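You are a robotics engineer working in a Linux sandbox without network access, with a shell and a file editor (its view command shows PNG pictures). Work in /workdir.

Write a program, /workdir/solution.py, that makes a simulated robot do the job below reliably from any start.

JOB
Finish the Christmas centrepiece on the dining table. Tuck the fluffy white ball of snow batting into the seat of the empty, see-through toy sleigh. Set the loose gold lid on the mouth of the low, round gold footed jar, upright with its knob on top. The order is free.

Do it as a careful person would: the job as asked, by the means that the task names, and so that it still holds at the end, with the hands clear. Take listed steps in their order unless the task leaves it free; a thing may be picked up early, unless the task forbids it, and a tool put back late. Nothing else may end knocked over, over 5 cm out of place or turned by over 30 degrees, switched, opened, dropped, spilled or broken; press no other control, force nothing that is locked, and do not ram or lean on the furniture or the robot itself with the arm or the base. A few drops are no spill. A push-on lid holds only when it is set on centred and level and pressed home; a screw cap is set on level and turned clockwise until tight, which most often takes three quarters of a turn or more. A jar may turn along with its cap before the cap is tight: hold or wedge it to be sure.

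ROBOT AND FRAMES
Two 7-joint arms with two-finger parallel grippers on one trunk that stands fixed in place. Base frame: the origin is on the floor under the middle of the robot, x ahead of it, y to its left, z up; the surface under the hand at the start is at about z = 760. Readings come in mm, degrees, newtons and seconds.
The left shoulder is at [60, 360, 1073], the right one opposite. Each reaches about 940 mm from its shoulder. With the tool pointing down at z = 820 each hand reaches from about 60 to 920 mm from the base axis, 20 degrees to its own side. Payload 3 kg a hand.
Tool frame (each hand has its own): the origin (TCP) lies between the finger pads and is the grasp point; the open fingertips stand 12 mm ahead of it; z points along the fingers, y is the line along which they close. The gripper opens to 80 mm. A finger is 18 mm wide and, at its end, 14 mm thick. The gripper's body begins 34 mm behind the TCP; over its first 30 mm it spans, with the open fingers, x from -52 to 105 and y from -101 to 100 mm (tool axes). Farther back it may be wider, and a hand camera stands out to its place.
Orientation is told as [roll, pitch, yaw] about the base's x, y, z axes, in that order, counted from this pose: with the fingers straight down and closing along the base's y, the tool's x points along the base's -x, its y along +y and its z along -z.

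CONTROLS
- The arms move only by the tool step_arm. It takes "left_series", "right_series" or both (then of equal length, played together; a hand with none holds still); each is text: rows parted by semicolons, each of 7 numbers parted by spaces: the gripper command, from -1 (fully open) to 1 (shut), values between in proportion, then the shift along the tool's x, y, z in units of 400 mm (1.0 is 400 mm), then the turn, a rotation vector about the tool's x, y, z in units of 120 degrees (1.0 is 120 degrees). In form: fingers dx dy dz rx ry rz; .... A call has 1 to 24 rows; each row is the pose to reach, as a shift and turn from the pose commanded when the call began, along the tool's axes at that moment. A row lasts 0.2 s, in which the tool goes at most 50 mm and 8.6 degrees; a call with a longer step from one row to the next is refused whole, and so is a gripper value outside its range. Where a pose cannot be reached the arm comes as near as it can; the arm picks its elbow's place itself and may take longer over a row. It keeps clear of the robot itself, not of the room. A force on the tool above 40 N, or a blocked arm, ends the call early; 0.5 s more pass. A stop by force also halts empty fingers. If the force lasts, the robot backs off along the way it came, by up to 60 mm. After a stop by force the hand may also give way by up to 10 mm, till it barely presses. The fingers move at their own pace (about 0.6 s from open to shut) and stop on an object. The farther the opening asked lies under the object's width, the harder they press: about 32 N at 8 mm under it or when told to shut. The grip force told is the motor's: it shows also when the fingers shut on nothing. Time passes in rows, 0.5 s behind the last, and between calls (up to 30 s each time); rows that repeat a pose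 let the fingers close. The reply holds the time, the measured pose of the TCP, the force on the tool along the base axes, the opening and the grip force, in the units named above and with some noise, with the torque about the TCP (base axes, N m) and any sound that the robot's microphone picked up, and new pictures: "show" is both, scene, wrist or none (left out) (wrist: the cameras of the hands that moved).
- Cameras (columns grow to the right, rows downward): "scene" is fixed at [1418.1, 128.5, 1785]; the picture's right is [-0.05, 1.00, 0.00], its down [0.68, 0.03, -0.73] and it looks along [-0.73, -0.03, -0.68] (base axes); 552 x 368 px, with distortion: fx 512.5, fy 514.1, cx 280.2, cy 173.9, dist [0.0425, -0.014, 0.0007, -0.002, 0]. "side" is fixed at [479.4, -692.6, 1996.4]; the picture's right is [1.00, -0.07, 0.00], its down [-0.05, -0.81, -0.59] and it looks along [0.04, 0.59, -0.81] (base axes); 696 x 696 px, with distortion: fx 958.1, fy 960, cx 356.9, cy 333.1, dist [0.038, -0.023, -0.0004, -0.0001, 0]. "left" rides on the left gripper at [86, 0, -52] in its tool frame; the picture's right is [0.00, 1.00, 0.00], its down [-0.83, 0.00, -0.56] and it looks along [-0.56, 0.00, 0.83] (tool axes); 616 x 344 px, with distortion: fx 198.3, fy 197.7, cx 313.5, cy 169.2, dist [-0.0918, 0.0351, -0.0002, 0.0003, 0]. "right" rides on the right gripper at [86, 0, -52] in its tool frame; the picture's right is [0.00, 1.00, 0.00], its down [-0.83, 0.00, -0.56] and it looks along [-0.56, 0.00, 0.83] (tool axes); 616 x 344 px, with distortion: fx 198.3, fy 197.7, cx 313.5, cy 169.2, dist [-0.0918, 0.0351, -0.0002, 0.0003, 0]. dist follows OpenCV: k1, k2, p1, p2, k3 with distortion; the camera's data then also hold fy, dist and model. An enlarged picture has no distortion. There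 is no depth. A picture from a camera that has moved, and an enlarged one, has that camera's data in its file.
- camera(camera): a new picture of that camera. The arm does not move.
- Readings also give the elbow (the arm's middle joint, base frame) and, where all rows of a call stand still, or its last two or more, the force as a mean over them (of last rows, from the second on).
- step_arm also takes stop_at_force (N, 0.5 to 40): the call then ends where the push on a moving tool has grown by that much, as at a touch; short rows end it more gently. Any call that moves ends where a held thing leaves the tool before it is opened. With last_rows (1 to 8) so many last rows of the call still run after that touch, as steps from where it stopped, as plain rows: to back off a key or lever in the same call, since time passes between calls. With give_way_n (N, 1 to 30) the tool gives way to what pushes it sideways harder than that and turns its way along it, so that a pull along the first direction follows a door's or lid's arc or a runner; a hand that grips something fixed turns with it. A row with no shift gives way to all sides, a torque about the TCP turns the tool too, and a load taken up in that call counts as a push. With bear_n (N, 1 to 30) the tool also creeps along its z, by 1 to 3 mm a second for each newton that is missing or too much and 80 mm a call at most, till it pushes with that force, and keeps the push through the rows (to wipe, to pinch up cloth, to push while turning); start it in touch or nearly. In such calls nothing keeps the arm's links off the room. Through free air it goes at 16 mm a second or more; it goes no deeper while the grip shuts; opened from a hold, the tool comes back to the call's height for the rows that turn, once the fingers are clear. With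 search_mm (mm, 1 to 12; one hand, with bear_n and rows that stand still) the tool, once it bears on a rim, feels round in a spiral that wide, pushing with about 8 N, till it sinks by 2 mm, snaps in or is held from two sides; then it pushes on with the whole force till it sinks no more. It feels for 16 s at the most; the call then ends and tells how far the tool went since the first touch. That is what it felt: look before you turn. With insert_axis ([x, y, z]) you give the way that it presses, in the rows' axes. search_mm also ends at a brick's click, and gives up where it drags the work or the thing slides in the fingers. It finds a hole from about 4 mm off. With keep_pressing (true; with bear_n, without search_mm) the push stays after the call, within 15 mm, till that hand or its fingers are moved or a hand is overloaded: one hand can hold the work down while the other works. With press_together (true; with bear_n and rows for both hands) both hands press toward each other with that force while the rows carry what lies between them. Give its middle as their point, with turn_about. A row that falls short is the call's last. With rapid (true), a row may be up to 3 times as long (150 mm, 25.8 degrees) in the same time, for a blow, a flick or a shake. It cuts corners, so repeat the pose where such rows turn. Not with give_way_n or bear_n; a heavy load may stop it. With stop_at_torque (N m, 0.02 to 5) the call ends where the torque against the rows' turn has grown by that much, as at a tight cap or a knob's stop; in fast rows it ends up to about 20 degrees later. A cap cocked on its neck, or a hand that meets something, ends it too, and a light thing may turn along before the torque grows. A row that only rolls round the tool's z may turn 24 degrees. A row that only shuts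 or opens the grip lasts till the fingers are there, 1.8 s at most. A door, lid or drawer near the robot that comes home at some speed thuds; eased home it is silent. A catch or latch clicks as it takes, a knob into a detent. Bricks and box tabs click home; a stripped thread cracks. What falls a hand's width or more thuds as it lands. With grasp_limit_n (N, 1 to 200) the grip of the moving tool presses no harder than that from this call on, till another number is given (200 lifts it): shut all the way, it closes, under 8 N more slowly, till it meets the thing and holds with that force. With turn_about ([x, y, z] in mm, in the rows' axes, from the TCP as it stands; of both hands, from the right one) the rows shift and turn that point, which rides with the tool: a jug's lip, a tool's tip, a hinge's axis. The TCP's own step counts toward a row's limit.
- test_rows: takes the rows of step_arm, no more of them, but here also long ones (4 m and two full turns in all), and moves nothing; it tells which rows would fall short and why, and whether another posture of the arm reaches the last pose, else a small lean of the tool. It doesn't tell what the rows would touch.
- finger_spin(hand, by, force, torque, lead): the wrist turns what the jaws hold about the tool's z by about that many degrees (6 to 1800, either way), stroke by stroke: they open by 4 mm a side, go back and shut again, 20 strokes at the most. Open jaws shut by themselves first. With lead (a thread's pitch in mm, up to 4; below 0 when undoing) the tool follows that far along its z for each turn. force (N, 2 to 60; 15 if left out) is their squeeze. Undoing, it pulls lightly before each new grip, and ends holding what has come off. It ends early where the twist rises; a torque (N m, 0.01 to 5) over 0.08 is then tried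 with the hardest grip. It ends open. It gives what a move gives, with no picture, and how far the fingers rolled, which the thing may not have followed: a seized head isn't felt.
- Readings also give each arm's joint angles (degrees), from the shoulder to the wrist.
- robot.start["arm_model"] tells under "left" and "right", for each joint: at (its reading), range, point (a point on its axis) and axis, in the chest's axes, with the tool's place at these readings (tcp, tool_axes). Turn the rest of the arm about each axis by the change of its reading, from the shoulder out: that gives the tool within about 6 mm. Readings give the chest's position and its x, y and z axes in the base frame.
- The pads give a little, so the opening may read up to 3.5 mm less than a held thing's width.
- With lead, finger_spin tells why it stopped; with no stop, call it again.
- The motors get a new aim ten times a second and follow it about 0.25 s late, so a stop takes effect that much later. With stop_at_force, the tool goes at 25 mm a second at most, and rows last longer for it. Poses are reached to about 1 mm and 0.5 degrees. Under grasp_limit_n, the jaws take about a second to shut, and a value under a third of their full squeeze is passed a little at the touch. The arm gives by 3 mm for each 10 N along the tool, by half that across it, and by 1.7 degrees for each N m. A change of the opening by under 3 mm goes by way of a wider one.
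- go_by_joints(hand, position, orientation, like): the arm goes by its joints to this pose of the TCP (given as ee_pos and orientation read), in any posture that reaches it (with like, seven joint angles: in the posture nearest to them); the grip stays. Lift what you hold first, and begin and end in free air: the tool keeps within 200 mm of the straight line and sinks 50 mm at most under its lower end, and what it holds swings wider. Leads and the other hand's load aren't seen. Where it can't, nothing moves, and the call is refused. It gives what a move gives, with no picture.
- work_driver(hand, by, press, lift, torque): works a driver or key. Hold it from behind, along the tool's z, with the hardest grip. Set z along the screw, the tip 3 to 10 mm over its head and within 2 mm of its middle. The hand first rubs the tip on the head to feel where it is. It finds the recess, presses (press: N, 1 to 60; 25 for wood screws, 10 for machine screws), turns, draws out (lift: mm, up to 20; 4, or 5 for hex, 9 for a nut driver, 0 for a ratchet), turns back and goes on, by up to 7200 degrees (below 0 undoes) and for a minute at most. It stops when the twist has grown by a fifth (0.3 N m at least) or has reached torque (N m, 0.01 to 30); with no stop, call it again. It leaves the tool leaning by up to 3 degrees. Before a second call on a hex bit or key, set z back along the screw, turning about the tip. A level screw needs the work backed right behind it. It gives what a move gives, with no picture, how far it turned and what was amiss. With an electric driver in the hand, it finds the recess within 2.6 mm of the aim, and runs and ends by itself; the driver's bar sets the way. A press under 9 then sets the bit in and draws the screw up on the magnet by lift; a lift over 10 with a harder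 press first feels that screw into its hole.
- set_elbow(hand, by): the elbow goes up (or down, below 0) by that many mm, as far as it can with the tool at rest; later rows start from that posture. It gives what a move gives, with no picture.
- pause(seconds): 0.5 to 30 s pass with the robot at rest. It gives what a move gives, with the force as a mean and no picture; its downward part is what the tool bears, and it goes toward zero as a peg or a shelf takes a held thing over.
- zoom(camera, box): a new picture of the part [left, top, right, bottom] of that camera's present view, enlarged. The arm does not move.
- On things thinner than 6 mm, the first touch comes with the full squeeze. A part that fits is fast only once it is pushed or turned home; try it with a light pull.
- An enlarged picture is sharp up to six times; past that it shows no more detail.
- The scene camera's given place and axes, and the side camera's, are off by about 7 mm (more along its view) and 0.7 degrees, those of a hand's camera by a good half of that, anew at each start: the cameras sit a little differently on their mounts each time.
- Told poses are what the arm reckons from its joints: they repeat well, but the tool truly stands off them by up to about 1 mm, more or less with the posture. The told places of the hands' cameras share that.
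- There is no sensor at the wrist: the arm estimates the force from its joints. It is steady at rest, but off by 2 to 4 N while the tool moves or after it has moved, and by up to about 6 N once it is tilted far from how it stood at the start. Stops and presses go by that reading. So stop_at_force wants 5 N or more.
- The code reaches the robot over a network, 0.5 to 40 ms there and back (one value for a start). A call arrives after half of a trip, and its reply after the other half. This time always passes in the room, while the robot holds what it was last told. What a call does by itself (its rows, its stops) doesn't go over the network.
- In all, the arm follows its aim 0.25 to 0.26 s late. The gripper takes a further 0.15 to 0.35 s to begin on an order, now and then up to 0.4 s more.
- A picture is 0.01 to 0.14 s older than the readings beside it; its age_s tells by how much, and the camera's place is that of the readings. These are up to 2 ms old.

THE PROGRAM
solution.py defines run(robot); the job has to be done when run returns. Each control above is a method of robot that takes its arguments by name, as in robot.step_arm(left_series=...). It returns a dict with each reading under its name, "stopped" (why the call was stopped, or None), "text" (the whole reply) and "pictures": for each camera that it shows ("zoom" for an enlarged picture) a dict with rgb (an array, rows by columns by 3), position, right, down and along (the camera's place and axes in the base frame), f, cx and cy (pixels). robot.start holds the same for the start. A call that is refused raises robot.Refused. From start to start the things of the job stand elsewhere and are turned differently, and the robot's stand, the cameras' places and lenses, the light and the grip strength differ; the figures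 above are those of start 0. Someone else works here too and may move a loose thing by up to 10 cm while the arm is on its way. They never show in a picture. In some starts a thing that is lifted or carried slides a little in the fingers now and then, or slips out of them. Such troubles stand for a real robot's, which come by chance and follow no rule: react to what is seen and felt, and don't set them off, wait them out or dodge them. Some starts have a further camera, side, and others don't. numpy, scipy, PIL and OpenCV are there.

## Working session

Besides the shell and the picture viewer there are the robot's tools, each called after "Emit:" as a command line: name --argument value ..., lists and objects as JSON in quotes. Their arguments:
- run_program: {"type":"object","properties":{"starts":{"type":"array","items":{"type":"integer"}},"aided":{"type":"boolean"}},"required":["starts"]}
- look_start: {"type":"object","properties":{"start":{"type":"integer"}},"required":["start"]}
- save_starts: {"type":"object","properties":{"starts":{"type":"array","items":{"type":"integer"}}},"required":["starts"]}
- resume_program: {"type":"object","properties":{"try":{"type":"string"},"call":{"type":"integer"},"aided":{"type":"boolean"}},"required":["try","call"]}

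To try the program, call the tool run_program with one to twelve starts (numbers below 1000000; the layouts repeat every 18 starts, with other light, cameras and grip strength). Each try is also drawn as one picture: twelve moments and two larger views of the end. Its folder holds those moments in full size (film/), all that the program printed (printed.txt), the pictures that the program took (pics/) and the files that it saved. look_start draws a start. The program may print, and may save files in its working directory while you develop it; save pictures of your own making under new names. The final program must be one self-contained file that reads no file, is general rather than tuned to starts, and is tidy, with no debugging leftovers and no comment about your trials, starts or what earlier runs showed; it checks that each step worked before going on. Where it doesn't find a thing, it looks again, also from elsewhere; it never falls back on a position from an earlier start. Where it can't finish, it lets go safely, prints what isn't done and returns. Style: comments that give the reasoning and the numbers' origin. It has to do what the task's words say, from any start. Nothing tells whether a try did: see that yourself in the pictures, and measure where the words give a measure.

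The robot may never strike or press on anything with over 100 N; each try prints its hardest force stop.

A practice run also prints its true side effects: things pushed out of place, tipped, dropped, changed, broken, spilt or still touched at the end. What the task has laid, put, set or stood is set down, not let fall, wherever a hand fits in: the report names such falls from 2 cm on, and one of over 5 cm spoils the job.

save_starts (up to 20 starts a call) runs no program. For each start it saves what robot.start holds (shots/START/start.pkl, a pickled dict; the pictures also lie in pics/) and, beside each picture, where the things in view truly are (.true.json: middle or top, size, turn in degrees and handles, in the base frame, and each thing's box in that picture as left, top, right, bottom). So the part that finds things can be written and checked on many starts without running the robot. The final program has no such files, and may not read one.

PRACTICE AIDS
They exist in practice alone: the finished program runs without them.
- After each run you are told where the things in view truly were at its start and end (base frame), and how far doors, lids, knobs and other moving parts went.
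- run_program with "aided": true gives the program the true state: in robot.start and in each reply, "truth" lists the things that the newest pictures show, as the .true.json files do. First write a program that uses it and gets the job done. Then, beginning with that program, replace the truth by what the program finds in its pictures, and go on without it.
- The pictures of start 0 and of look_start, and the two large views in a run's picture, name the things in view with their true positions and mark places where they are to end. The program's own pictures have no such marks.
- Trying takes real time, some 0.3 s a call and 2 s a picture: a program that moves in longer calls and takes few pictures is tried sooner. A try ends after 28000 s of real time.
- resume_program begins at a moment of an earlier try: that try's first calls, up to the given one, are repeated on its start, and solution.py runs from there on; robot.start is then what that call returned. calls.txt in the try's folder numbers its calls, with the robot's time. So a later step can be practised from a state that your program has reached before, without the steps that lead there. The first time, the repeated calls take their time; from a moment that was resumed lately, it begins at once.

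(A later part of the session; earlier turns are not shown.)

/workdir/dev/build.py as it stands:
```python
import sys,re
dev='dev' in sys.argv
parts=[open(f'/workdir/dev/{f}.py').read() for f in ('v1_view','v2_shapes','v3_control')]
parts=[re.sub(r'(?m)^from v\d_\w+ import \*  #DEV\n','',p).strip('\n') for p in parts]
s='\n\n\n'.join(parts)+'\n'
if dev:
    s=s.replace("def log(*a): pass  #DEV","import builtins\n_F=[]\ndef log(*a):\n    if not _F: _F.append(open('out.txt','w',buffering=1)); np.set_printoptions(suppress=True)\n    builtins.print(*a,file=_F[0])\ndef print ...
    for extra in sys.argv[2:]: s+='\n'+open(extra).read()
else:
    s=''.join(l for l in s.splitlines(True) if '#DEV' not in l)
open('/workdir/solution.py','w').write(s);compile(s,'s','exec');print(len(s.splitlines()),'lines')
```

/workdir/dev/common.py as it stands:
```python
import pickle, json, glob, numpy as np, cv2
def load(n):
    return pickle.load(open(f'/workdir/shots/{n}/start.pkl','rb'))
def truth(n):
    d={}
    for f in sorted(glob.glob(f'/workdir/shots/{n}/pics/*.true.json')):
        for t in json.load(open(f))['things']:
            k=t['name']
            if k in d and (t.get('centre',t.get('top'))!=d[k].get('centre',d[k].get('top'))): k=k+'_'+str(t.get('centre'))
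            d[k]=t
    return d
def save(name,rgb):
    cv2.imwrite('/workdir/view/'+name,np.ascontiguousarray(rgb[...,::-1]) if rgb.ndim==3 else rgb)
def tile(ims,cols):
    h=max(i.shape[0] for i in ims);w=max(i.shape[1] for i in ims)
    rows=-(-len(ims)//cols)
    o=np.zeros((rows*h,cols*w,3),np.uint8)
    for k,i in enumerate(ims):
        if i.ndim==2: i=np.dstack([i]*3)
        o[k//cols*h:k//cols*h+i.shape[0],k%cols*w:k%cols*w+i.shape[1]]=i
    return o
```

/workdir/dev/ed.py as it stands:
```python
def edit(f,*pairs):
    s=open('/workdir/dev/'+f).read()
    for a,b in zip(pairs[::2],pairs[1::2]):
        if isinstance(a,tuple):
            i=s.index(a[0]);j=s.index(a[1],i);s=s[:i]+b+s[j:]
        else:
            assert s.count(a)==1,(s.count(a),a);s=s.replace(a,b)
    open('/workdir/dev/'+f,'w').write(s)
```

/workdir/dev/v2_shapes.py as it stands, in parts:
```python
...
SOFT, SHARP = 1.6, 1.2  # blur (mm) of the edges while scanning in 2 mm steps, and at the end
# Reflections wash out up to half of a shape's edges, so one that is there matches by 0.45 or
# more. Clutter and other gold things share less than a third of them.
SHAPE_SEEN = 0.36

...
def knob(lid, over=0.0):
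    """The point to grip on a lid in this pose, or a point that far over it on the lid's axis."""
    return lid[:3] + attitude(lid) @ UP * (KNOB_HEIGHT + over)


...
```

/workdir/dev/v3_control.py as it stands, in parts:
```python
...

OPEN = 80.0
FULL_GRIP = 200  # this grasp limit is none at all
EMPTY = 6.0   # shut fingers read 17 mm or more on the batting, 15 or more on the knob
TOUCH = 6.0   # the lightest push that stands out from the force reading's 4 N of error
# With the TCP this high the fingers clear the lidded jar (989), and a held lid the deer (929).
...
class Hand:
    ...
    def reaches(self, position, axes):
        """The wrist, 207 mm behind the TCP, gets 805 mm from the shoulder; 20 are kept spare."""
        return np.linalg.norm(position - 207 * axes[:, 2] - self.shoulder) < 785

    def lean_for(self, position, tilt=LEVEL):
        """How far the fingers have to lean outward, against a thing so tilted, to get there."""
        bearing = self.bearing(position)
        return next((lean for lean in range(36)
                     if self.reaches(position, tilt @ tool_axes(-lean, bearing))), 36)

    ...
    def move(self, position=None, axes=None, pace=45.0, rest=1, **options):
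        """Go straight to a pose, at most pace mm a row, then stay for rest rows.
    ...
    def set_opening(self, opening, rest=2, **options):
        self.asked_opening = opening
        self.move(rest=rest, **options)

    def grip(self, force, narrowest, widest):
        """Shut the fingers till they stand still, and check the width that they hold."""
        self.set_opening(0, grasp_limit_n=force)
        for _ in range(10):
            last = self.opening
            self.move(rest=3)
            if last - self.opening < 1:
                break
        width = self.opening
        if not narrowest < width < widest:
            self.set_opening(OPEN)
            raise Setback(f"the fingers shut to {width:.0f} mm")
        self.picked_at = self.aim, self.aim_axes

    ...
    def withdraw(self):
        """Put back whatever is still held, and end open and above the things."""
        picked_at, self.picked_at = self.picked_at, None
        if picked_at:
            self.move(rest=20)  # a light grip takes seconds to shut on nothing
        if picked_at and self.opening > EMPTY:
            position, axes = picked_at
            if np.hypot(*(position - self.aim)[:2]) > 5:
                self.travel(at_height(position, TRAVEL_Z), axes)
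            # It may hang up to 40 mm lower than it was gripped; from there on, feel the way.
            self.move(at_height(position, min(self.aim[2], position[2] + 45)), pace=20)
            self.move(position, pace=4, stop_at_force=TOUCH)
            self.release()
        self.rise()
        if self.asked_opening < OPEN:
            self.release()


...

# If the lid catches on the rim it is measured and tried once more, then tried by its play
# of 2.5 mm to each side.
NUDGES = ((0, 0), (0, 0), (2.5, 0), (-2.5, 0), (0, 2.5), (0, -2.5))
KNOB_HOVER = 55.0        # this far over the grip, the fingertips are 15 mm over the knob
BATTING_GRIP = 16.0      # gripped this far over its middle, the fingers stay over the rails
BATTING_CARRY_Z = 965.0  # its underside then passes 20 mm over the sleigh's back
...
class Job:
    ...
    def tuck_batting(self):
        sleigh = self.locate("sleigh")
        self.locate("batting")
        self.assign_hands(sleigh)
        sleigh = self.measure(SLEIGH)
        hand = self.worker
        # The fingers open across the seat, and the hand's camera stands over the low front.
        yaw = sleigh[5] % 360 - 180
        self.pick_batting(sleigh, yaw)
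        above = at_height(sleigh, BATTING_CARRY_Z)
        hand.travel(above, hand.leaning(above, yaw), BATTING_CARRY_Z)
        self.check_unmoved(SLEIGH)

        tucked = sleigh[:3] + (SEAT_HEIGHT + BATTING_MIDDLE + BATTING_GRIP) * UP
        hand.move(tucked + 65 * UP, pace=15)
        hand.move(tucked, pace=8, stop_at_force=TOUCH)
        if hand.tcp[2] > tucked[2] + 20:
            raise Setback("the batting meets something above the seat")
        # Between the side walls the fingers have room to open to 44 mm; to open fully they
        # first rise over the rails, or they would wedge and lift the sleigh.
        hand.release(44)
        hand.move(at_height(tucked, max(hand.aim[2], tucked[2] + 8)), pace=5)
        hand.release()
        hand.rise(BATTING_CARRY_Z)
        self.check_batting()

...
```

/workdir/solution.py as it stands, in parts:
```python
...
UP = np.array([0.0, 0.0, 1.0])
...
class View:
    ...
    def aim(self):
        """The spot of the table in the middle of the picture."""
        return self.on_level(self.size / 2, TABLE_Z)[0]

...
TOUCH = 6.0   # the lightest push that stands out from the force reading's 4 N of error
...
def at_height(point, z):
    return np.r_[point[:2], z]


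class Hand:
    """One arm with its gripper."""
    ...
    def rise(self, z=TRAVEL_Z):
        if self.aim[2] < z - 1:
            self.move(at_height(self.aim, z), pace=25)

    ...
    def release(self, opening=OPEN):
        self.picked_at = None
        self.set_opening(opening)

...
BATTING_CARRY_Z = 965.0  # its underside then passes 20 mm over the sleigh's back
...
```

```bash
cd /workdir/dev; python - <<'E'
from ed import edit
edit('v3_control.py',
('    def grip(self, force','        width = self.opening'),
'''    def await_fingers(self):
        """Wait till they stand still: under a light grip they take seconds to shut."""
        for _ in range(10):
            last = self.opening
            self.move(rest=3)
            if last - self.opening < 1:
                break

    def grip(self, force, narrowest, widest):
        """Shut the fingers, and check the width that they hold."""
        self.set_opening(0, grasp_limit_n=force)
        self.await_fingers()
''',
'self.move(rest=20)  # a light grip takes seconds to shut on nothing','self.await_fingers()',
'''# If the lid catches on the rim it is measured and tried once more, then tried by its play
# of 2.5 mm to each side.
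''','''# If the lid catches on the rim it is measured and tried once more, and then to each side by
# a little less than its play in the mouth.
''',
'"""How far the fingers have to lean outward, against a thing so tilted, to get there."""','"""How far the fingers have to lean outward, on top of this tilt, to get there."""',
'''OPEN = 80.0
FULL_GRIP = 200  # this grasp limit is none at all
EMPTY = 6.0   # shut''','''OPEN = 80.0
FULL_GRIP = 200  # this value lifts the grasp limit
EMPTY = 6.0      # shut''',
'TOUCH = 6.0   # the','TOUCH = 6.0      # the')
edit('v2_shapes.py',
'"""The point to grip on a lid in this pose, or a point that far over it on the lid\'s axis."""','"""The point to grip on a lid in this pose, or one that far over it on the lid\'s axis."""',
('# Reflections wash out','SHAPE_SEEN ='),
'''# Not every edge has contrast, so a shape that is there may match by as little as 0.45.
# Clutter and other gold things share under a third of its edges.
''')
E
python build.py; cd ..; awk 'length>96{print FILENAME": "FNR": "length}' solution.py; md5sum solution.py
```

```text
1138 lines
solution.py: 604: 97
329bf6822630875fbe06928c2d8626d7  solution.py
```

Emit:
run_program --starts '[1800,2701,3602,4503,5404,6305,7206,8107,9008,9909,10810,11711]'

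```text
start 1800: the program ran to its end; ended at 342 s after 201 calls; force stops 0; side effects: none; picture: runs/019_start1800/film.png
truly, at the start (base frame, mm): tuft of snow batting middle [431.0, -150.0, 789.0]; left sleigh seat top [758.0, -48.0, 795.0], turned -115.0 degrees; jar lid middle [302.0, 151.0, 813.0], turned -87.0 degrees; footed jar middle [740.0, 152.0, 829.0], turned -90.0 degrees; domed urn lid middle [876.0, -320.0, 1281.0], turned -90.0 degrees; tall brass urn middle [875.0, -320.0, 993.0], turned -90.0 degrees; hammered ball ornament middle [616.0, -97.0, 798.0], turned -120.0 degrees; toy sleigh middle [757.0, -49.0, 831.0], turned -115.0 degrees
truly, at the end (base frame, mm): tuft of snow batting middle [758.0, -47.0, 824.0]; left sleigh seat top [758.0, -48.0, 795.0], turned -115.0 degrees; jar lid middle [740.0, 151.0, 935.0], turned -80.0 degrees; footed jar middle [740.0, 152.0, 829.0], turned -90.0 degrees; hammered ball ornament middle [637.0, -463.0, 798.0], turned -49.0 degrees; glitter bauble middle [396.0, 813.0, 1035.0], turned -11.0 degrees; deer figurine middle [727.0, 311.0, 846.0], turned -127.0 degrees
truly, parts that move: lantern door turns from 0 (shut) to 120 (open) degrees: 0 at the start, 0 to 0 on the way, 0 at the end
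Setback: the lid is no longer where it was seen
Setback: stopped in row 11 (left hand): the held thing left the tool; the commanded pose is now the measured one
Setback: stopped in row 11 (left hand): the held thing left the tool; the commanded pose is now the measured one

start 2701: the program ran to its end; ended at 169 s after 94 calls; force stops 0; side effects: none; picture: runs/019_start2701/film.png
truly, at the start (base frame, mm): tuft of snow batting middle [431.0, -250.0, 789.0]; left sleigh seat top [758.0, -148.0, 795.0], turned -115.0 degrees; jar lid middle [335.0, -121.0, 813.0], turned 8.0 degrees; footed jar middle [740.0, 52.0, 829.0], turned -90.0 degrees; deer figurine middle [727.0, 211.0, 846.0], turned -127.0 degrees; hammered ball ornament middle [616.0, -197.0, 798.0], turned -120.0 degrees
truly, at the end (base frame, mm): tuft of snow batting middle [758.0, -147.0, 824.0]; left sleigh seat top [758.0, -148.0, 795.0], turned -115.0 degrees; jar lid middle [741.0, 52.0, 935.0], turned 8.0 degrees; footed jar middle [740.0, 52.0, 829.0], turned -90.0 degrees; glitter bauble middle [396.0, 713.0, 1035.0], turned -11.0 degrees; hammered ball ornament middle [637.0, -563.0, 798.0], turned -49.0 degrees; hammered ball ornament middle [616.0, -197.0, 798.0], turned -120.0 degrees
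truly, parts that move: lantern door turns from 0 (shut) to 120 (open) degrees: 0 at the start, 0 to 0 on the way, 0 at the end

start 3602: the program ran to its end; ended at 162 s after 87 calls; force stops 0; side effects: none; picture: runs/019_start3602/film.png
truly, at the start (base frame, mm): tuft of snow batting middle [381.0, -200.0, 789.0]; left sleigh seat top [708.0, -98.0, 795.0], turned -115.0 degrees; jar lid middle [310.0, 33.0, 813.0], turned 47.0 degrees; footed jar middle [690.0, 102.0, 829.0], turned -90.0 degrees; domed urn lid middle [826.0, -370.0, 1281.0], turned -90.0 degrees; hammered ball ornament middle [566.0, -147.0, 798.0], turned -120.0 degrees; tall brass urn middle [826.0, -370.0, 993.0], turned -90.0 degrees; toy sleigh middle [707.0, -99.0, 831.0], turned -115.0 degrees; deer figurine middle [677.0, 261.0, 846.0], turned -127.0 degrees
truly, at the end (base frame, mm): tuft of snow batting middle [708.0, -99.0, 824.0]; left sleigh seat top [706.0, -97.0, 795.0], turned -115.0 degrees; jar lid middle [691.0, 102.0, 935.0], turned 47.0 degrees; footed jar middle [690.0, 102.0, 829.0], turned -90.0 degrees; hammered ball ornament middle [587.0, -513.0, 798.0], turned -49.0 degrees; glitter bauble middle [346.0, 763.0, 1035.0], turned -11.0 degrees; hammered ball ornament middle [566.0, -147.0, 798.0], turned -120.0 degrees; deer figurine middle [677.0, 261.0, 846.0], turned -127.0 degrees; tall brass urn middle [826.0, -370.0, 993.0], turned -90.0 degrees; domed urn lid middle [826.0, -370.0, 1281.0], turned -90.0 degrees; table runner middle [696.0, -363.0, 761.0], its own corners [[522.0, 555.0, 761.0], [522.0, -1276.0, 761.0], [867.0, -1279.0, 761.0], [867.0, 552.0, 761.0]], 100% lying open
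truly, parts that move: lantern door turns from 0 (shut) to 120 (open) degrees: 0 at the start, 0 to 0 on the way, 0 at the end

start 4503: the program ran to its end; ended at 165 s after 88 calls; force stops 0; side effects: none; picture: runs/019_start4503/film.png
truly, at the start (base frame, mm): tuft of snow batting middle [381.0, -200.0, 789.0]; left sleigh seat top [708.0, -98.0, 795.0], turned -115.0 degrees; jar lid middle [267.0, -54.0, 813.0], turned -121.0 degrees; footed jar middle [690.0, 102.0, 829.0], turned -90.0 degrees; domed urn lid middle [826.0, -370.0, 1281.0], turned -90.0 degrees; tall brass urn middle [825.0, -370.0, 993.0], turned -90.0 degrees; deer figurine middle [677.0, 261.0, 846.0], turned -127.0 degrees; hammered ball ornament middle [566.0, -147.0, 798.0], turned -120.0 degrees; table runner middle [696.0, -363.0, 761.0], its own corners [[523.0, 555.0, 761.0], [522.0, -1277.0, 761.0], [867.0, -1279.0, 761.0], [868.0, 552.0, 761.0]], 100% lying open; toy sleigh middle [707.0, -99.0, 831.0], turned -115.0 degrees; hammered ball ornament middle [587.0, -513.0, 798.0], turned -49.0 degrees
truly, at the end (base frame, mm): tuft of snow batting middle [709.0, -98.0, 824.0]; left sleigh seat top [708.0, -98.0, 795.0], turned -115.0 degrees; jar lid middle [691.0, 102.0, 935.0], turned -121.0 degrees; footed jar middle [690.0, 102.0, 829.0], turned -90.0 degrees; hammered ball ornament middle [587.0, -513.0, 798.0], turned -49.0 degrees; hammered ball ornament middle [566.0, -147.0, 798.0], turned -120.0 degrees; deer figurine middle [677.0, 261.0, 846.0], turned -127.0 degrees; tall brass urn middle [825.0, -370.0, 993.0], turned -90.0 degrees; domed urn lid middle [826.0, -370.0, 1281.0], turned -90.0 degrees; table runner middle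 [696.0, -363.0, 761.0], its own corners [[523.0, 555.0, 761.0], [522.0, -1277.0, 761.0], [867.0, -1279.0, 761.0], [868.0, 552.0, 761.0]], 100% lying open
truly, parts that move: lantern door turns from 0 (shut) to 120 (open) degrees: 0 at the start, 0 to 0 on the way, 0 at the end

start 5404: the program ran to its end; ended at 166 s after 87 calls; force stops 0; side effects: none; picture: runs/019_start5404/film.png
truly, at the start (base frame, mm): tuft of snow batting middle [431.0, -150.0, 789.0]; left sleigh seat top [758.0, -48.0, 795.0], turned -115.0 degrees; jar lid middle [329.0, 110.0, 813.0], turned -15.0 degrees; footed jar middle [740.0, 152.0, 829.0], turned -90.0 degrees; domed urn lid middle [876.0, -320.0, 1281.0], turned -90.0 degrees; hammered ball ornament middle [616.0, -97.0, 798.0], turned -120.0 degrees; tall brass urn middle [876.0, -320.0, 993.0], turned -90.0 degrees; toy sleigh middle [757.0, -49.0, 831.0], turned -115.0 degrees; deer figurine middle [727.0, 311.0, 846.0], turned -127.0 degrees; table runner middle [746.0, -313.0, 761.0], its own corners [[572.0, 605.0, 761.0], [572.0, -1226.0, 761.0], [917.0, -1229.0, 761.0], [917.0, 602.0, 761.0]], 100% lying open
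truly, at the end (base frame, mm): tuft of snow batting middle [757.0, -47.0, 824.0]; left sleigh seat top [758.0, -48.0, 795.0], turned -115.0 degrees; jar lid middle [741.0, 152.0, 935.0], turned -15.0 degrees; footed jar middle [740.0, 152.0, 829.0], turned -90.0 degrees; hammered ball ornament middle [637.0, -463.0, 798.0], turned -49.0 degrees; deer figurine middle [727.0, 311.0, 846.0], turned -127.0 degrees
truly, parts that move: lantern door turns from 0 (shut) to 120 (open) degrees: 0 at the start, 0 to 0 on the way, 0 at the end

start 6305: the program ran to its end; ended at 234 s after 132 calls; force stops 0; side effects: none; picture: runs/019_start6305/film.png
truly, at the start (base frame, mm): tuft of snow batting middle [431.0, -150.0, 789.0]; left sleigh seat top [758.0, -48.0, 795.0], turned -115.0 degrees; jar lid middle [383.0, 122.0, 813.0], turned 62.0 degrees; footed jar middle [740.0, 152.0, 829.0], turned -90.0 degrees; domed urn lid middle [876.0, -320.0, 1281.0], turned -90.0 degrees; deer figurine middle [727.0, 311.0, 846.0], turned -127.0 degrees; tall brass urn middle [875.0, -320.0, 993.0], turned -90.0 degrees; hammered ball ornament middle [616.0, -97.0, 798.0], turned -120.0 degrees; toy sleigh middle [757.0, -49.0, 831.0], turned -115.0 degrees; hammered ball ornament middle [637.0, -463.0, 798.0], turned -49.0 degrees; table runner middle [746.0, -313.0, 761.0], its own corners [[573.0, 605.0, 761.0], [572.0, -1227.0, 761.0], [917.0, -1229.0, 761.0], [918.0, 602.0, 761.0]], 100% lying open
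truly, at the end (base frame, mm): tuft of snow batting middle [762.0, -49.0, 824.0]; left sleigh seat top [758.0, -48.0, 795.0], turned -115.0 degrees; jar lid middle [741.0, 152.0, 935.0], turned 63.0 degrees; footed jar middle [740.0, 152.0, 829.0], turned -90.0 degrees; hammered ball ornament middle [637.0, -463.0, 798.0], turned -49.0 degrees; glitter bauble middle [396.0, 813.0, 1035.0], turned -11.0 degrees; deer figurine middle [727.0, 311.0, 846.0], turned -127.0 degrees
truly, parts that move: lantern door turns from 0 (shut) to 120 (open) degrees: 0 at the start, 0 to 0 on the way, 0 at the end
Setback: the lid has slid to the tip of its knob

start 7206: the program ran to its end; ended at 168 s after 88 calls; force stops 0; side effects: none; picture: runs/019_start7206/film.png
truly, at the start (base frame, mm): tuft of snow batting middle [481.0, -250.0, 789.0]; left sleigh seat top [808.0, -148.0, 795.0], turned -115.0 degrees; jar lid middle [461.0, -73.0, 813.0], turned -39.0 degrees; footed jar middle [790.0, 52.0, 829.0], turned -90.0 degrees; tall brass urn middle [925.0, -420.0, 993.0], turned -90.0 degrees; hammered ball ornament middle [666.0, -197.0, 798.0], turned -120.0 degrees; hammered ball ornament middle [687.0, -563.0, 798.0], turned -49.0 degrees; table runner middle [796.0, -413.0, 761.0], its own corners [[623.0, 505.0, 761.0], [622.0, -1327.0, 761.0], [967.0, -1329.0, 761.0], [967.0, 502.0, 761.0]], 100% lying open; toy sleigh middle [807.0, -149.0, 831.0], turned -115.0 degrees; deer figurine middle [777.0, 211.0, 846.0], turned -127.0 degrees
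truly, at the end (base frame, mm): tuft of snow batting middle [808.0, -147.0, 824.0]; jar lid middle [791.0, 52.0, 935.0], turned -36.0 degrees; footed jar middle [790.0, 52.0, 829.0], turned -90.0 degrees; hammered ball ornament middle [687.0, -563.0, 798.0], turned -49.0 degrees; hammered ball ornament middle [666.0, -197.0, 798.0], turned -120.0 degrees
truly, parts that move: lantern door turns from 0 (shut) to 120 (open) degrees: 0 at the start, 0 to 0 on the way, 0 at the end

start 8107: the program ran to its end; ended at 165 s after 91 calls; force stops 0; side effects: none; picture: runs/019_start8107/film.png
truly, at the start (base frame, mm): tuft of snow batting middle [381.0, -250.0, 789.0]; left sleigh seat top [708.0, -148.0, 795.0], turned -115.0 degrees; jar lid middle [400.0, -40.0, 813.0], turned -92.0 degrees; footed jar middle [690.0, 52.0, 829.0], turned -90.0 degrees; tall brass urn middle [826.0, -420.0, 993.0], turned -90.0 degrees; hammered ball ornament middle [566.0, -197.0, 798.0], turned -120.0 degrees; toy sleigh middle [707.0, -149.0, 831.0], turned -115.0 degrees; deer figurine middle [677.0, 211.0, 846.0], turned -127.0 degrees; table runner middle [696.0, -413.0, 761.0], its own corners [[522.0, 505.0, 761.0], [522.0, -1326.0, 761.0], [867.0, -1329.0, 761.0], [867.0, 502.0, 761.0]], 100% lying open; hammered ball ornament middle [587.0, -563.0, 798.0], turned -49.0 degrees
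truly, at the end (base frame, mm): tuft of snow batting middle [708.0, -146.0, 824.0]; left sleigh seat top [708.0, -148.0, 795.0], turned -115.0 degrees; jar lid middle [689.0, 52.0, 935.0], turned -92.0 degrees; footed jar middle [690.0, 52.0, 828.0], turned -90.0 degrees; glitter bauble middle [346.0, 713.0, 1035.0], turned -11.0 degrees; hammered ball ornament middle [587.0, -563.0, 798.0], turned -49.0 degrees; hammered ball ornament middle [566.0, -197.0, 798.0], turned -120.0 degrees; tall brass urn middle [826.0, -420.0, 993.0], turned -90.0 degrees; table runner middle [696.0, -413.0, 761.0], its own corners [[522.0, 505.0, 761.0], [522.0, -1326.0, 761.0], [867.0, -1329.0, 761.0], [867.0, 502.0, 761.0]], 100% lying open; deer figurine middle [677.0, 211.0, 846.0], turned -127.0 degrees
truly, parts that move: lantern door turns from 0 (shut) to 120 (open) degrees: 0 at the start, 0 to 0 on the way, 0 at the end

start 9008: the program ran to its end; ended at 168 s after 88 calls; force stops 0; side effects: none; picture: runs/019_start9008/film.png
truly, at the start (base frame, mm): tuft of snow batting middle [481.0, -200.0, 789.0]; left sleigh seat top [808.0, -98.0, 795.0], turned -115.0 degrees; jar lid middle [525.0, 93.0, 813.0], turned -39.0 degrees; footed jar middle [790.0, 102.0, 829.0], turned -90.0 degrees; deer figurine middle [777.0, 261.0, 846.0], turned -127.0 degrees; hammered ball ornament middle [666.0, -147.0, 798.0], turned -120.0 degrees; domed urn lid middle [926.0, -370.0, 1281.0], turned -90.0 degrees
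truly, at the end (base frame, mm): tuft of snow batting middle [799.0, -77.0, 827.0]; left sleigh seat top [793.0, -91.0, 795.0], turned -115.0 degrees; jar lid middle [790.0, 102.0, 935.0], turned -39.0 degrees; footed jar middle [790.0, 102.0, 829.0], turned -90.0 degrees; glitter bauble middle [446.0, 763.0, 1035.0], turned -11.0 degrees; hammered ball ornament middle [687.0, -513.0, 798.0], turned -49.0 degrees
truly, parts that move: lantern door turns from 0 (shut) to 120 (open) degrees: 0 at the start, 0 to 0 on the way, 0 at the end

start 9909: the program ran to its end; ended at 240 s after 132 calls; force stops 0; side effects: none; picture: runs/019_start9909/film.png
truly, at the start (base frame, mm): tuft of snow batting middle [431.0, -250.0, 789.0]; left sleigh seat top [758.0, -148.0, 795.0], turned -115.0 degrees; jar lid middle [408.0, -82.0, 813.0], turned 134.0 degrees; footed jar middle [740.0, 52.0, 829.0], turned -90.0 degrees; hammered ball ornament middle [616.0, -197.0, 798.0], turned -120.0 degrees; domed urn lid middle [876.0, -420.0, 1281.0], turned -90.0 degrees; toy sleigh middle [757.0, -149.0, 831.0], turned -115.0 degrees; tall brass urn middle [875.0, -420.0, 993.0], turned -90.0 degrees; deer figurine middle [727.0, 211.0, 846.0], turned -127.0 degrees; table runner middle [746.0, -413.0, 761.0], its own corners [[573.0, 505.0, 761.0], [572.0, -1327.0, 761.0], [917.0, -1329.0, 761.0], [917.0, 502.0, 761.0]], 100% lying open; hammered ball ornament middle [637.0, -563.0, 798.0], turned -49.0 degrees
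truly, at the end (base frame, mm): tuft of snow batting middle [756.0, -149.0, 824.0]; jar lid middle [741.0, 52.0, 935.0], turned 131.0 degrees; footed jar middle [740.0, 52.0, 829.0], turned -90.0 degrees; glitter bauble middle [396.0, 713.0, 1035.0], turned -11.0 degrees; hammered ball ornament middle [637.0, -563.0, 798.0], turned -49.0 degrees; hammered ball ornament middle [616.0, -197.0, 798.0], turned -120.0 degrees
truly, parts that move: lantern door turns from 0 (shut) to 120 (open) degrees: 0 at the start, 0 to 0 on the way, 0 at the end
Setback: the lid has slid to the tip of its knob

start 10810: the program ran to its end; ended at 165 s after 89 calls; force stops 0; side effects: none; picture: runs/019_start10810/film.png
truly, at the start (base frame, mm): tuft of snow batting middle [431.0, -200.0, 789.0]; left sleigh seat top [758.0, -98.0, 795.0], turned -115.0 degrees; jar lid middle [439.0, -21.0, 813.0], turned 3.0 degrees; footed jar middle [740.0, 102.0, 829.0], turned -90.0 degrees; domed urn lid middle [876.0, -370.0, 1281.0], turned -90.0 degrees; hammered ball ornament middle [616.0, -147.0, 798.0], turned -120.0 degrees; deer figurine middle [727.0, 261.0, 846.0], turned -127.0 degrees; tall brass urn middle [875.0, -370.0, 993.0], turned -90.0 degrees; toy sleigh middle [757.0, -99.0, 831.0], turned -115.0 degrees
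truly, at the end (base frame, mm): tuft of snow batting middle [757.0, -97.0, 824.0]; jar lid middle [740.0, 102.0, 935.0], turned 4.0 degrees; footed jar middle [740.0, 102.0, 829.0], turned -90.0 degrees; hammered ball ornament middle [637.0, -513.0, 798.0], turned -49.0 degrees; hammered ball ornament middle [616.0, -147.0, 798.0], turned -120.0 degrees
truly, parts that move: lantern door turns from 0 (shut) to 120 (open) degrees: 0 at the start, 0 to 0 on the way, 0 at the end

start 11711: the program ran to its end; ended at 165 s after 88 calls; force stops 0; side effects: none; picture: runs/019_start11711/film.png
truly, at the start (base frame, mm): tuft of snow batting middle [431.0, -200.0, 789.0]; left sleigh seat top [758.0, -98.0, 795.0], turned -115.0 degrees; jar lid middle [435.0, -17.0, 813.0], turned -8.0 degrees; footed jar middle [740.0, 102.0, 829.0], turned -90.0 degrees; hammered ball ornament middle [616.0, -147.0, 798.0], turned -120.0 degrees; domed urn lid middle [876.0, -370.0, 1281.0], turned -90.0 degrees; tall brass urn middle [875.0, -370.0, 993.0], turned -90.0 degrees; toy sleigh middle [757.0, -99.0, 831.0], turned -115.0 degrees; deer figurine middle [727.0, 261.0, 846.0], turned -127.0 degrees; hammered ball ornament middle [637.0, -513.0, 798.0], turned -49.0 degrees; table runner middle [746.0, -363.0, 761.0], its own corners [[573.0, 555.0, 761.0], [572.0, -1277.0, 761.0], [917.0, -1279.0, 761.0], [918.0, 552.0, 761.0]], 100% lying open
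truly, at the end (base frame, mm): tuft of snow batting middle [762.0, -97.0, 824.0]; left sleigh seat top [758.0, -98.0, 795.0], turned -115.0 degrees; jar lid middle [741.0, 102.0, 935.0], turned -8.0 degrees; footed jar middle [740.0, 102.0, 829.0], turned -90.0 degrees; glitter bauble middle [396.0, 763.0, 1035.0], turned -11.0 degrees; hammered ball ornament middle [637.0, -513.0, 798.0], turned -49.0 degrees; hammered ball ornament middle [616.0, -147.0, 798.0], turned -120.0 degrees
truly, parts that move: lantern door turns from 0 (shut) to 120 (open) degrees: 0 at the start, 0 to 0 on the way, 0 at the end
```

```bash
cd /workdir/dev; ls ../runs/019_start9008/pics/*.png | tail -9 | xargs -n1 basename | tr '\n' ' '; sed -n '55,80p' ../runs/019_start9008/calls.txt | tr '\n' ';'; python - <<'E'
from common import *
fs=sorted(glob.glob('/workdir/runs/019_start9008/pics/*.png'))[-8:-2]
def f(p):
    i=cv2.imread(p)[...,::-1]; s=400/max(i.shape[:2]); return cv2.resize(i,None,fx=s,fy=s,interpolation=cv2.INTER_AREA)
save('a.png',tile([f(p) for p in fs],3))
E
```

```text
063_zoom.png 067_zoom.png 070_zoom.png 074_right.png 084_zoom.png 096_zoom.png 097_zoom.png 102_zoom.png 103_zoom.png 55 97.2 s zoom;56 99.8 s step_arm;57 99.9 s zoom;58 102.8 s step_arm;59 105.8 s step_arm;60 105.8 s camera;61 109.2 s step_arm;62 114.8 s step_arm;63 116.6 s step_arm;64 118.0 s step_arm;65 120.7 s step_arm;66 124.6 s step_arm;67 128.4 s step_arm;68 128.4 s zoom;69 130.4 s step_arm;70 134.2 s step_arm;71 136.4 s step_arm;72 137.7 s step_arm;73 139.3 s step_arm;74 141.6 s step_arm;75 143.1 s step_arm;76 145.9 s step_arm;77 147.2 s step_arm;78 147.2 s zoom;79 147.3 s zoom;80 151.2 s step_arm;
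```

View /workdir/view/a.png

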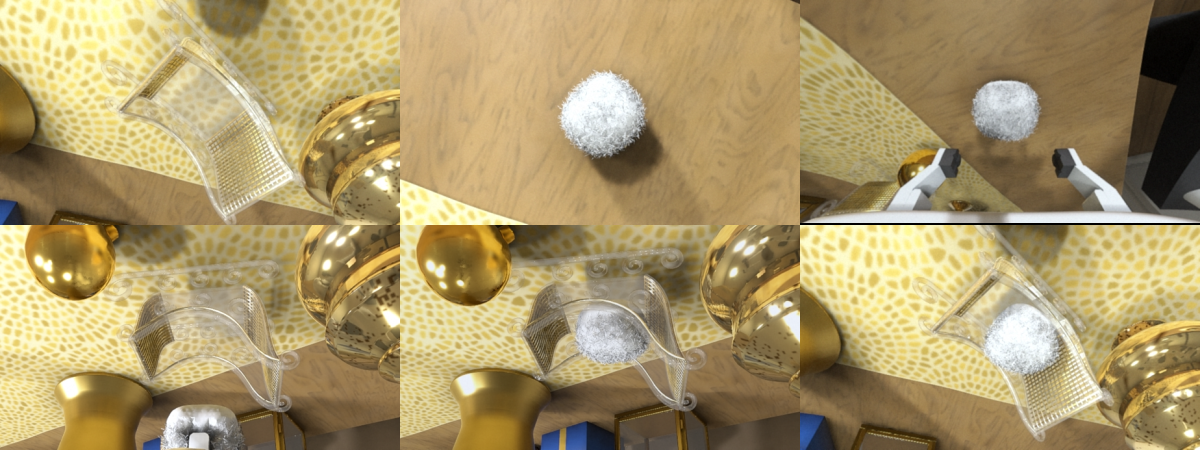

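```bash
cd /workdir/dev; cp ../solution.py final_a.py; cat > x_rel.py <<'E'
def run(robot):
    h=Hand(robot,'right'); h.asked_opening=0
    def show(tag):
        r=robot.camera(camera='left'); T=r['truth']; T=T['things'] if isinstance(T,dict) else T
        p=robot.pause(seconds=0.5)
        print(tag,h.tcp,h.opening,p['right_wrist_force'],[(t['name'][:4],t.get('centre',t.get('top'))) for t in T if 'sleigh' in t['name'] or 'tuft' in t['name']])
    print(robot.start['right_orientation']); show('start')
    tucked=h.aim-65*UP
    print(h.move(tucked,pace=8,stop_at_force=TOUCH)); show('down')
    h.release(44); show('44')
    h.move(at_height(tucked,max(h.aim[2],tucked[2]+8)),pace=5); show('up8')
    h.release(); show('open')
    h.move(h.aim+15*UP,pace=10); show('up15')
    h.rise(BATTING_CARRY_Z); show('top')
E
python build.py dev x_rel.py; python - <<'E'
from common import *
t=truth(8)
for k in t:
    if 'sleigh' in k or 'tuft' in k: print({a:b for a,b in t[k].items() if a!='box'})
t=truth(0)
print({a:b for a,b in t['toy sleigh'].items() if a!='box'})
E
```

```text
1173 lines
{'name': 'tuft of snow batting', 'centre': [481.0, -200.0, 789.0], 'corners': [[514.0, -187.0, 796.0], [467.0, -164.0, 791.0], [443.0, -212.0, 790.0], [495.0, -235.0, 790.0]], 'top_z': 817.0}
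{'name': 'left sleigh seat', 'top': [808.0, -98.0, 795.0], 'size': [80.0, 70.0], 'yaw': -115.0}
{'name': 'toy sleigh', 'centre': [807.0, -99.0, 831.0], 'size': [200.0, 100.0, 138.0], 'yaw': -115.0, 'tilt': 0, 'foot_top_z': [762.0, 900.0]}
{'name': 'toy sleigh', 'centre': [757.0, -49.0, 831.0], 'size': [200.0, 100.0, 138.0], 'yaw': -115.0, 'tilt': 0, 'foot_top_z': [762.0, 900.0]}
```

Emit:
resume_program --try "019_start9008" --call 69 --aided true

```text
start 9008: the program ran to its end; ended at 150 s after 20 calls; force stops 0; side effects: none; picture: runs/020_start9008/film.png
truly, at the start (base frame, mm): tuft of snow batting middle [481.0, -200.0, 789.0]; left sleigh seat top [808.0, -98.0, 795.0], turned -115.0 degrees; jar lid middle [525.0, 93.0, 813.0], turned -39.0 degrees; footed jar middle [790.0, 102.0, 829.0], turned -90.0 degrees; deer figurine middle [777.0, 261.0, 846.0], turned -127.0 degrees; hammered ball ornament middle [666.0, -147.0, 798.0], turned -120.0 degrees; domed urn lid middle [926.0, -370.0, 1281.0], turned -90.0 degrees
truly, at the end (base frame, mm): tuft of snow batting middle [798.0, -79.0, 827.0]; left sleigh seat top [793.0, -91.0, 795.0], turned -115.0 degrees; jar lid middle [790.0, 102.0, 935.0], turned -39.0 degrees; footed jar middle [790.0, 102.0, 829.0], turned -90.0 degrees; toy sleigh middle [792.0, -92.0, 831.0], turned -115.0 degrees; hammered ball ornament middle [666.0, -147.0, 798.0], turned -120.0 degrees; tall brass urn middle [925.0, -370.0, 993.0], turned -90.0 degrees; lantern door middle [1111.0, -192.0, 879.0], turned to 0.0 degrees (shut 0.0, open 120.0); table runner middle [796.0, -363.0, 761.0], its own corners [[623.0, 555.0, 761.0], [622.0, -1277.0, 761.0], [967.0, -1279.0, 761.0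], [968.0, 552.0, 761.0]], 100% lying open; lantern middle [1185.0, -190.0, 926.0], turned -90.0 degrees; deer figurine middle [777.0, 261.0, 846.0], turned -127.0 degrees; domed urn lid middle [926.0, -370.0, 1281.0], turned -90.0 degrees
truly, parts that move: lantern door turns from 0 (shut) to 120 (open) degrees: 0 at the start, 0 to 0 on the way, 0 at the end
[-2.8, -2.7, 64.4]
start [806.7 -97.2 904.5] 20.2 [-0.7, 1.0, -0.3] [('tuft', [808.0, -96.0, 887.0]), ('left', [808.0, -98.0, 795.0]), ('toy ', [807.0, -99.0, 831.0])]
False
down [806.4 -96.8 840.2] 20.2 [-1.5, 0.9, 0.1] [('tuft', [808.0, -96.0, 824.0]), ('left', [808.0, -98.0, 795.0]), ('toy ', [807.0, -99.0, 831.0])]
44 [806.4 -96.7 839.3] 44.0 [-2.2, 1.3, -0.4] [('tuft', [808.0, -96.0, 824.0]), ('left', [808.0, -98.0, 795.0]), ('toy ', [807.0, -99.0, 831.0])]
up8 [806.4 -96.8 847.3] 44.0 [-0.7, -0.8, 0.3] [('tuft', [808.0, -96.0, 831.0]), ('left', [808.0, -98.0, 795.0]), ('toy ', [807.0, -99.0, 831.0])]
open [806.4 -96.8 847.4] 79.9 [-1.1, 0.6, -0.4] [('tuft', [801.0, -93.0, 828.0]), ('left', [793.0, -91.0, 795.0]), ('toy ', [792.0, -92.0, 831.0])]
up15 [806.1 -97.1 862.4] 79.9 [-1.6, 1.2, -0.9] [('tuft', [800.0, -93.0, 835.0]), ('left', [793.0, -91.0, 795.0]), ('toy ', [792.0, -92.0, 831.0])]
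top [806.3 -97.9 964.9] 79.9 [-0.3, 0.5, -0.8] [('tuft', [798.0, -79.0, 827.0]), ('left', [793.0, -91.0, 795.0]), ('toy ', [792.0, -92.0, 831.0])]
```

```bash
cd /workdir/dev; cat > x_rel.py <<'E'
def run(robot):
    h=Hand(robot,'right'); h.asked_opening=0
    def show(tag):
        r=robot.camera(camera='left'); T=r['truth']; T=T['things'] if isinstance(T,dict) else T
        print(tag,h.tcp,h.opening,[(t['name'][:4],t.get('centre',t.get('top'))) for t in T if 'seat' in t['name'] or 'tuft' in t['name']])
    tucked=h.aim-65*UP
    h.move(tucked,pace=8,stop_at_force=TOUCH)
    h.release(44)
    for up in (16,14,13,12,11,10,9):
        h.move(tucked+up*UP,pace=5); h.release(); show(up); h.set_opening(40)
    h.release(); h.rise(BATTING_CARRY_Z); show('top')
E
python build.py dev x_rel.py
```

```text
1170 lines
```

Emit:
resume_program --try "019_start9008" --call 69 --aided true

```text
start 9008: the program ran to its end; ended at 196 s after 33 calls; force stops 0; side effects: none; picture: runs/021_start9008/film.png
truly, at the start (base frame, mm): tuft of snow batting middle [481.0, -200.0, 789.0]; left sleigh seat top [808.0, -98.0, 795.0], turned -115.0 degrees; jar lid middle [525.0, 93.0, 813.0], turned -39.0 degrees; footed jar middle [790.0, 102.0, 829.0], turned -90.0 degrees; deer figurine middle [777.0, 261.0, 846.0], turned -127.0 degrees; hammered ball ornament middle [666.0, -147.0, 798.0], turned -120.0 degrees; domed urn lid middle [926.0, -370.0, 1281.0], turned -90.0 degrees
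truly, at the end (base frame, mm): tuft of snow batting middle [794.0, -88.0, 824.0]; jar lid middle [790.0, 102.0, 935.0], turned -39.0 degrees; footed jar middle [790.0, 102.0, 829.0], turned -90.0 degrees; toy sleigh middle [794.0, -93.0, 831.0], turned -115.0 degrees; hammered ball ornament middle [666.0, -147.0, 798.0], turned -120.0 degrees; tall brass urn middle [925.0, -370.0, 993.0], turned -90.0 degrees; lantern door middle [1111.0, -192.0, 879.0], turned to 0.0 degrees (shut 0.0, open 120.0); table runner middle [796.0, -363.0, 761.0], its own corners [[623.0, 555.0, 761.0], [622.0, -1277.0, 761.0], [967.0, -1279.0, 761.0], [968.0, 552.0, 761.0]], 100% lying open; lantern middle [1185.0, -190.0, 926.0], turned -90.0 degrees; deer figurine middle [777.0, 261.0, 846.0], turned -127.0 degrees; domed urn lid middle [926.0, -370.0, 1281.0], turned -90.0 degrees
truly, parts that move: lantern door turns from 0 (shut) to 120 (open) degrees: 0 at the start, 0 to 0 on the way, 0 at the end
16 [806.5 -96.7 855.3] 79.9 [('tuft', [811.0, -96.0, 824.0]), ('left', [808.0, -98.0, 795.0])]
14 [806.  -97.6 853.2] 79.9 [('tuft', [813.0, -96.0, 824.0]), ('left', [808.0, -98.0, 795.0])]
13 [807.3 -97.  852.4] 79.9 [('tuft', [812.0, -96.0, 824.0]), ('left', [808.0, -98.0, 795.0])]
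12 [806.4 -98.  850.9] 79.4 [('tuft', [812.0, -96.0, 824.0]), ('left', [808.0, -98.0, 795.0])]
11 [806.4 -97.4 850.3] 79.9 [('tuft', [812.0, -96.0, 824.0]), ('left', [808.0, -98.0, 795.0])]
10 [807.3 -96.3 849.9] 79.7 [('tuft', [812.0, -95.0, 824.0]), ('left', [808.0, -98.0, 795.0])]
9 [807.  -97.3 847.9] 79.7 [('tuft', [802.0, -91.0, 823.0]), ('left', [794.0, -91.0, 795.0])]
top [806.6 -96.8 965. ] 79.9 [('tuft', [794.0, -88.0, 824.0]), ('left', [795.0, -92.0, 795.0])]
```

```bash
cd /workdir/dev; python - <<'E'
from ed import edit
edit('v3_control.py',
'''        # Between the side walls the fingers have room to open to 44 mm; to open fully they
        # first rise over the rails, or they would wedge and lift the sleigh.
''','''        # Between the side walls the fingers have room to open to 44 mm. Any wider and they
        # would shove the sleigh, so they first rise 10 mm to clear the walls and 4 to spare.
''',
'tucked[2] + 8)','tucked[2] + 14)',
'"""The wrist, 207 mm behind the TCP, gets 805 mm from the shoulder; 20 are kept spare."""',
'"""The wrist, 207 mm behind the TCP, gets 805 mm from the shoulder; 20 are spared."""',
'# gripped this far over its middle, the fingers stay over the rails','# gripped this far over its middle, the fingers barely enter the seat')
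E
python build.py; cd ..; awk 'length>96{print FILENAME": "FNR": "length}' solution.py; grep -c "DEV\|INJECT\|out.txt\|truth" solution.py; tail -18 solution.py; md5sum solution.py
```

```text
1138 lines
0
            self.clear_hands()
        return False


def run(robot):
    job = Job(robot)
    # The lid goes first: where it stands it may be in the way of the gripper's body, which
    # comes lower for the batting.
    lid_is_set = job.see_through(job.set_lid)
    batting_is_tucked = job.see_through(job.tuck_batting)
    # Since then a hand has worked beside the jar, and the batting is out of the lid's way.
    if not (lid_is_set and job.see_through(job.recheck_lid, attempts=1)):
        lid_is_set = job.see_through(job.set_lid)
    job.clear_hands()
    if not lid_is_set:
        print("Not done: the lid is not set on the jar.")
    if not batting_is_tucked:
        print("Not done: the batting is not tucked into the sleigh.")
41e2b03c738ce29477d84d5976ed7dc4  solution.py
```

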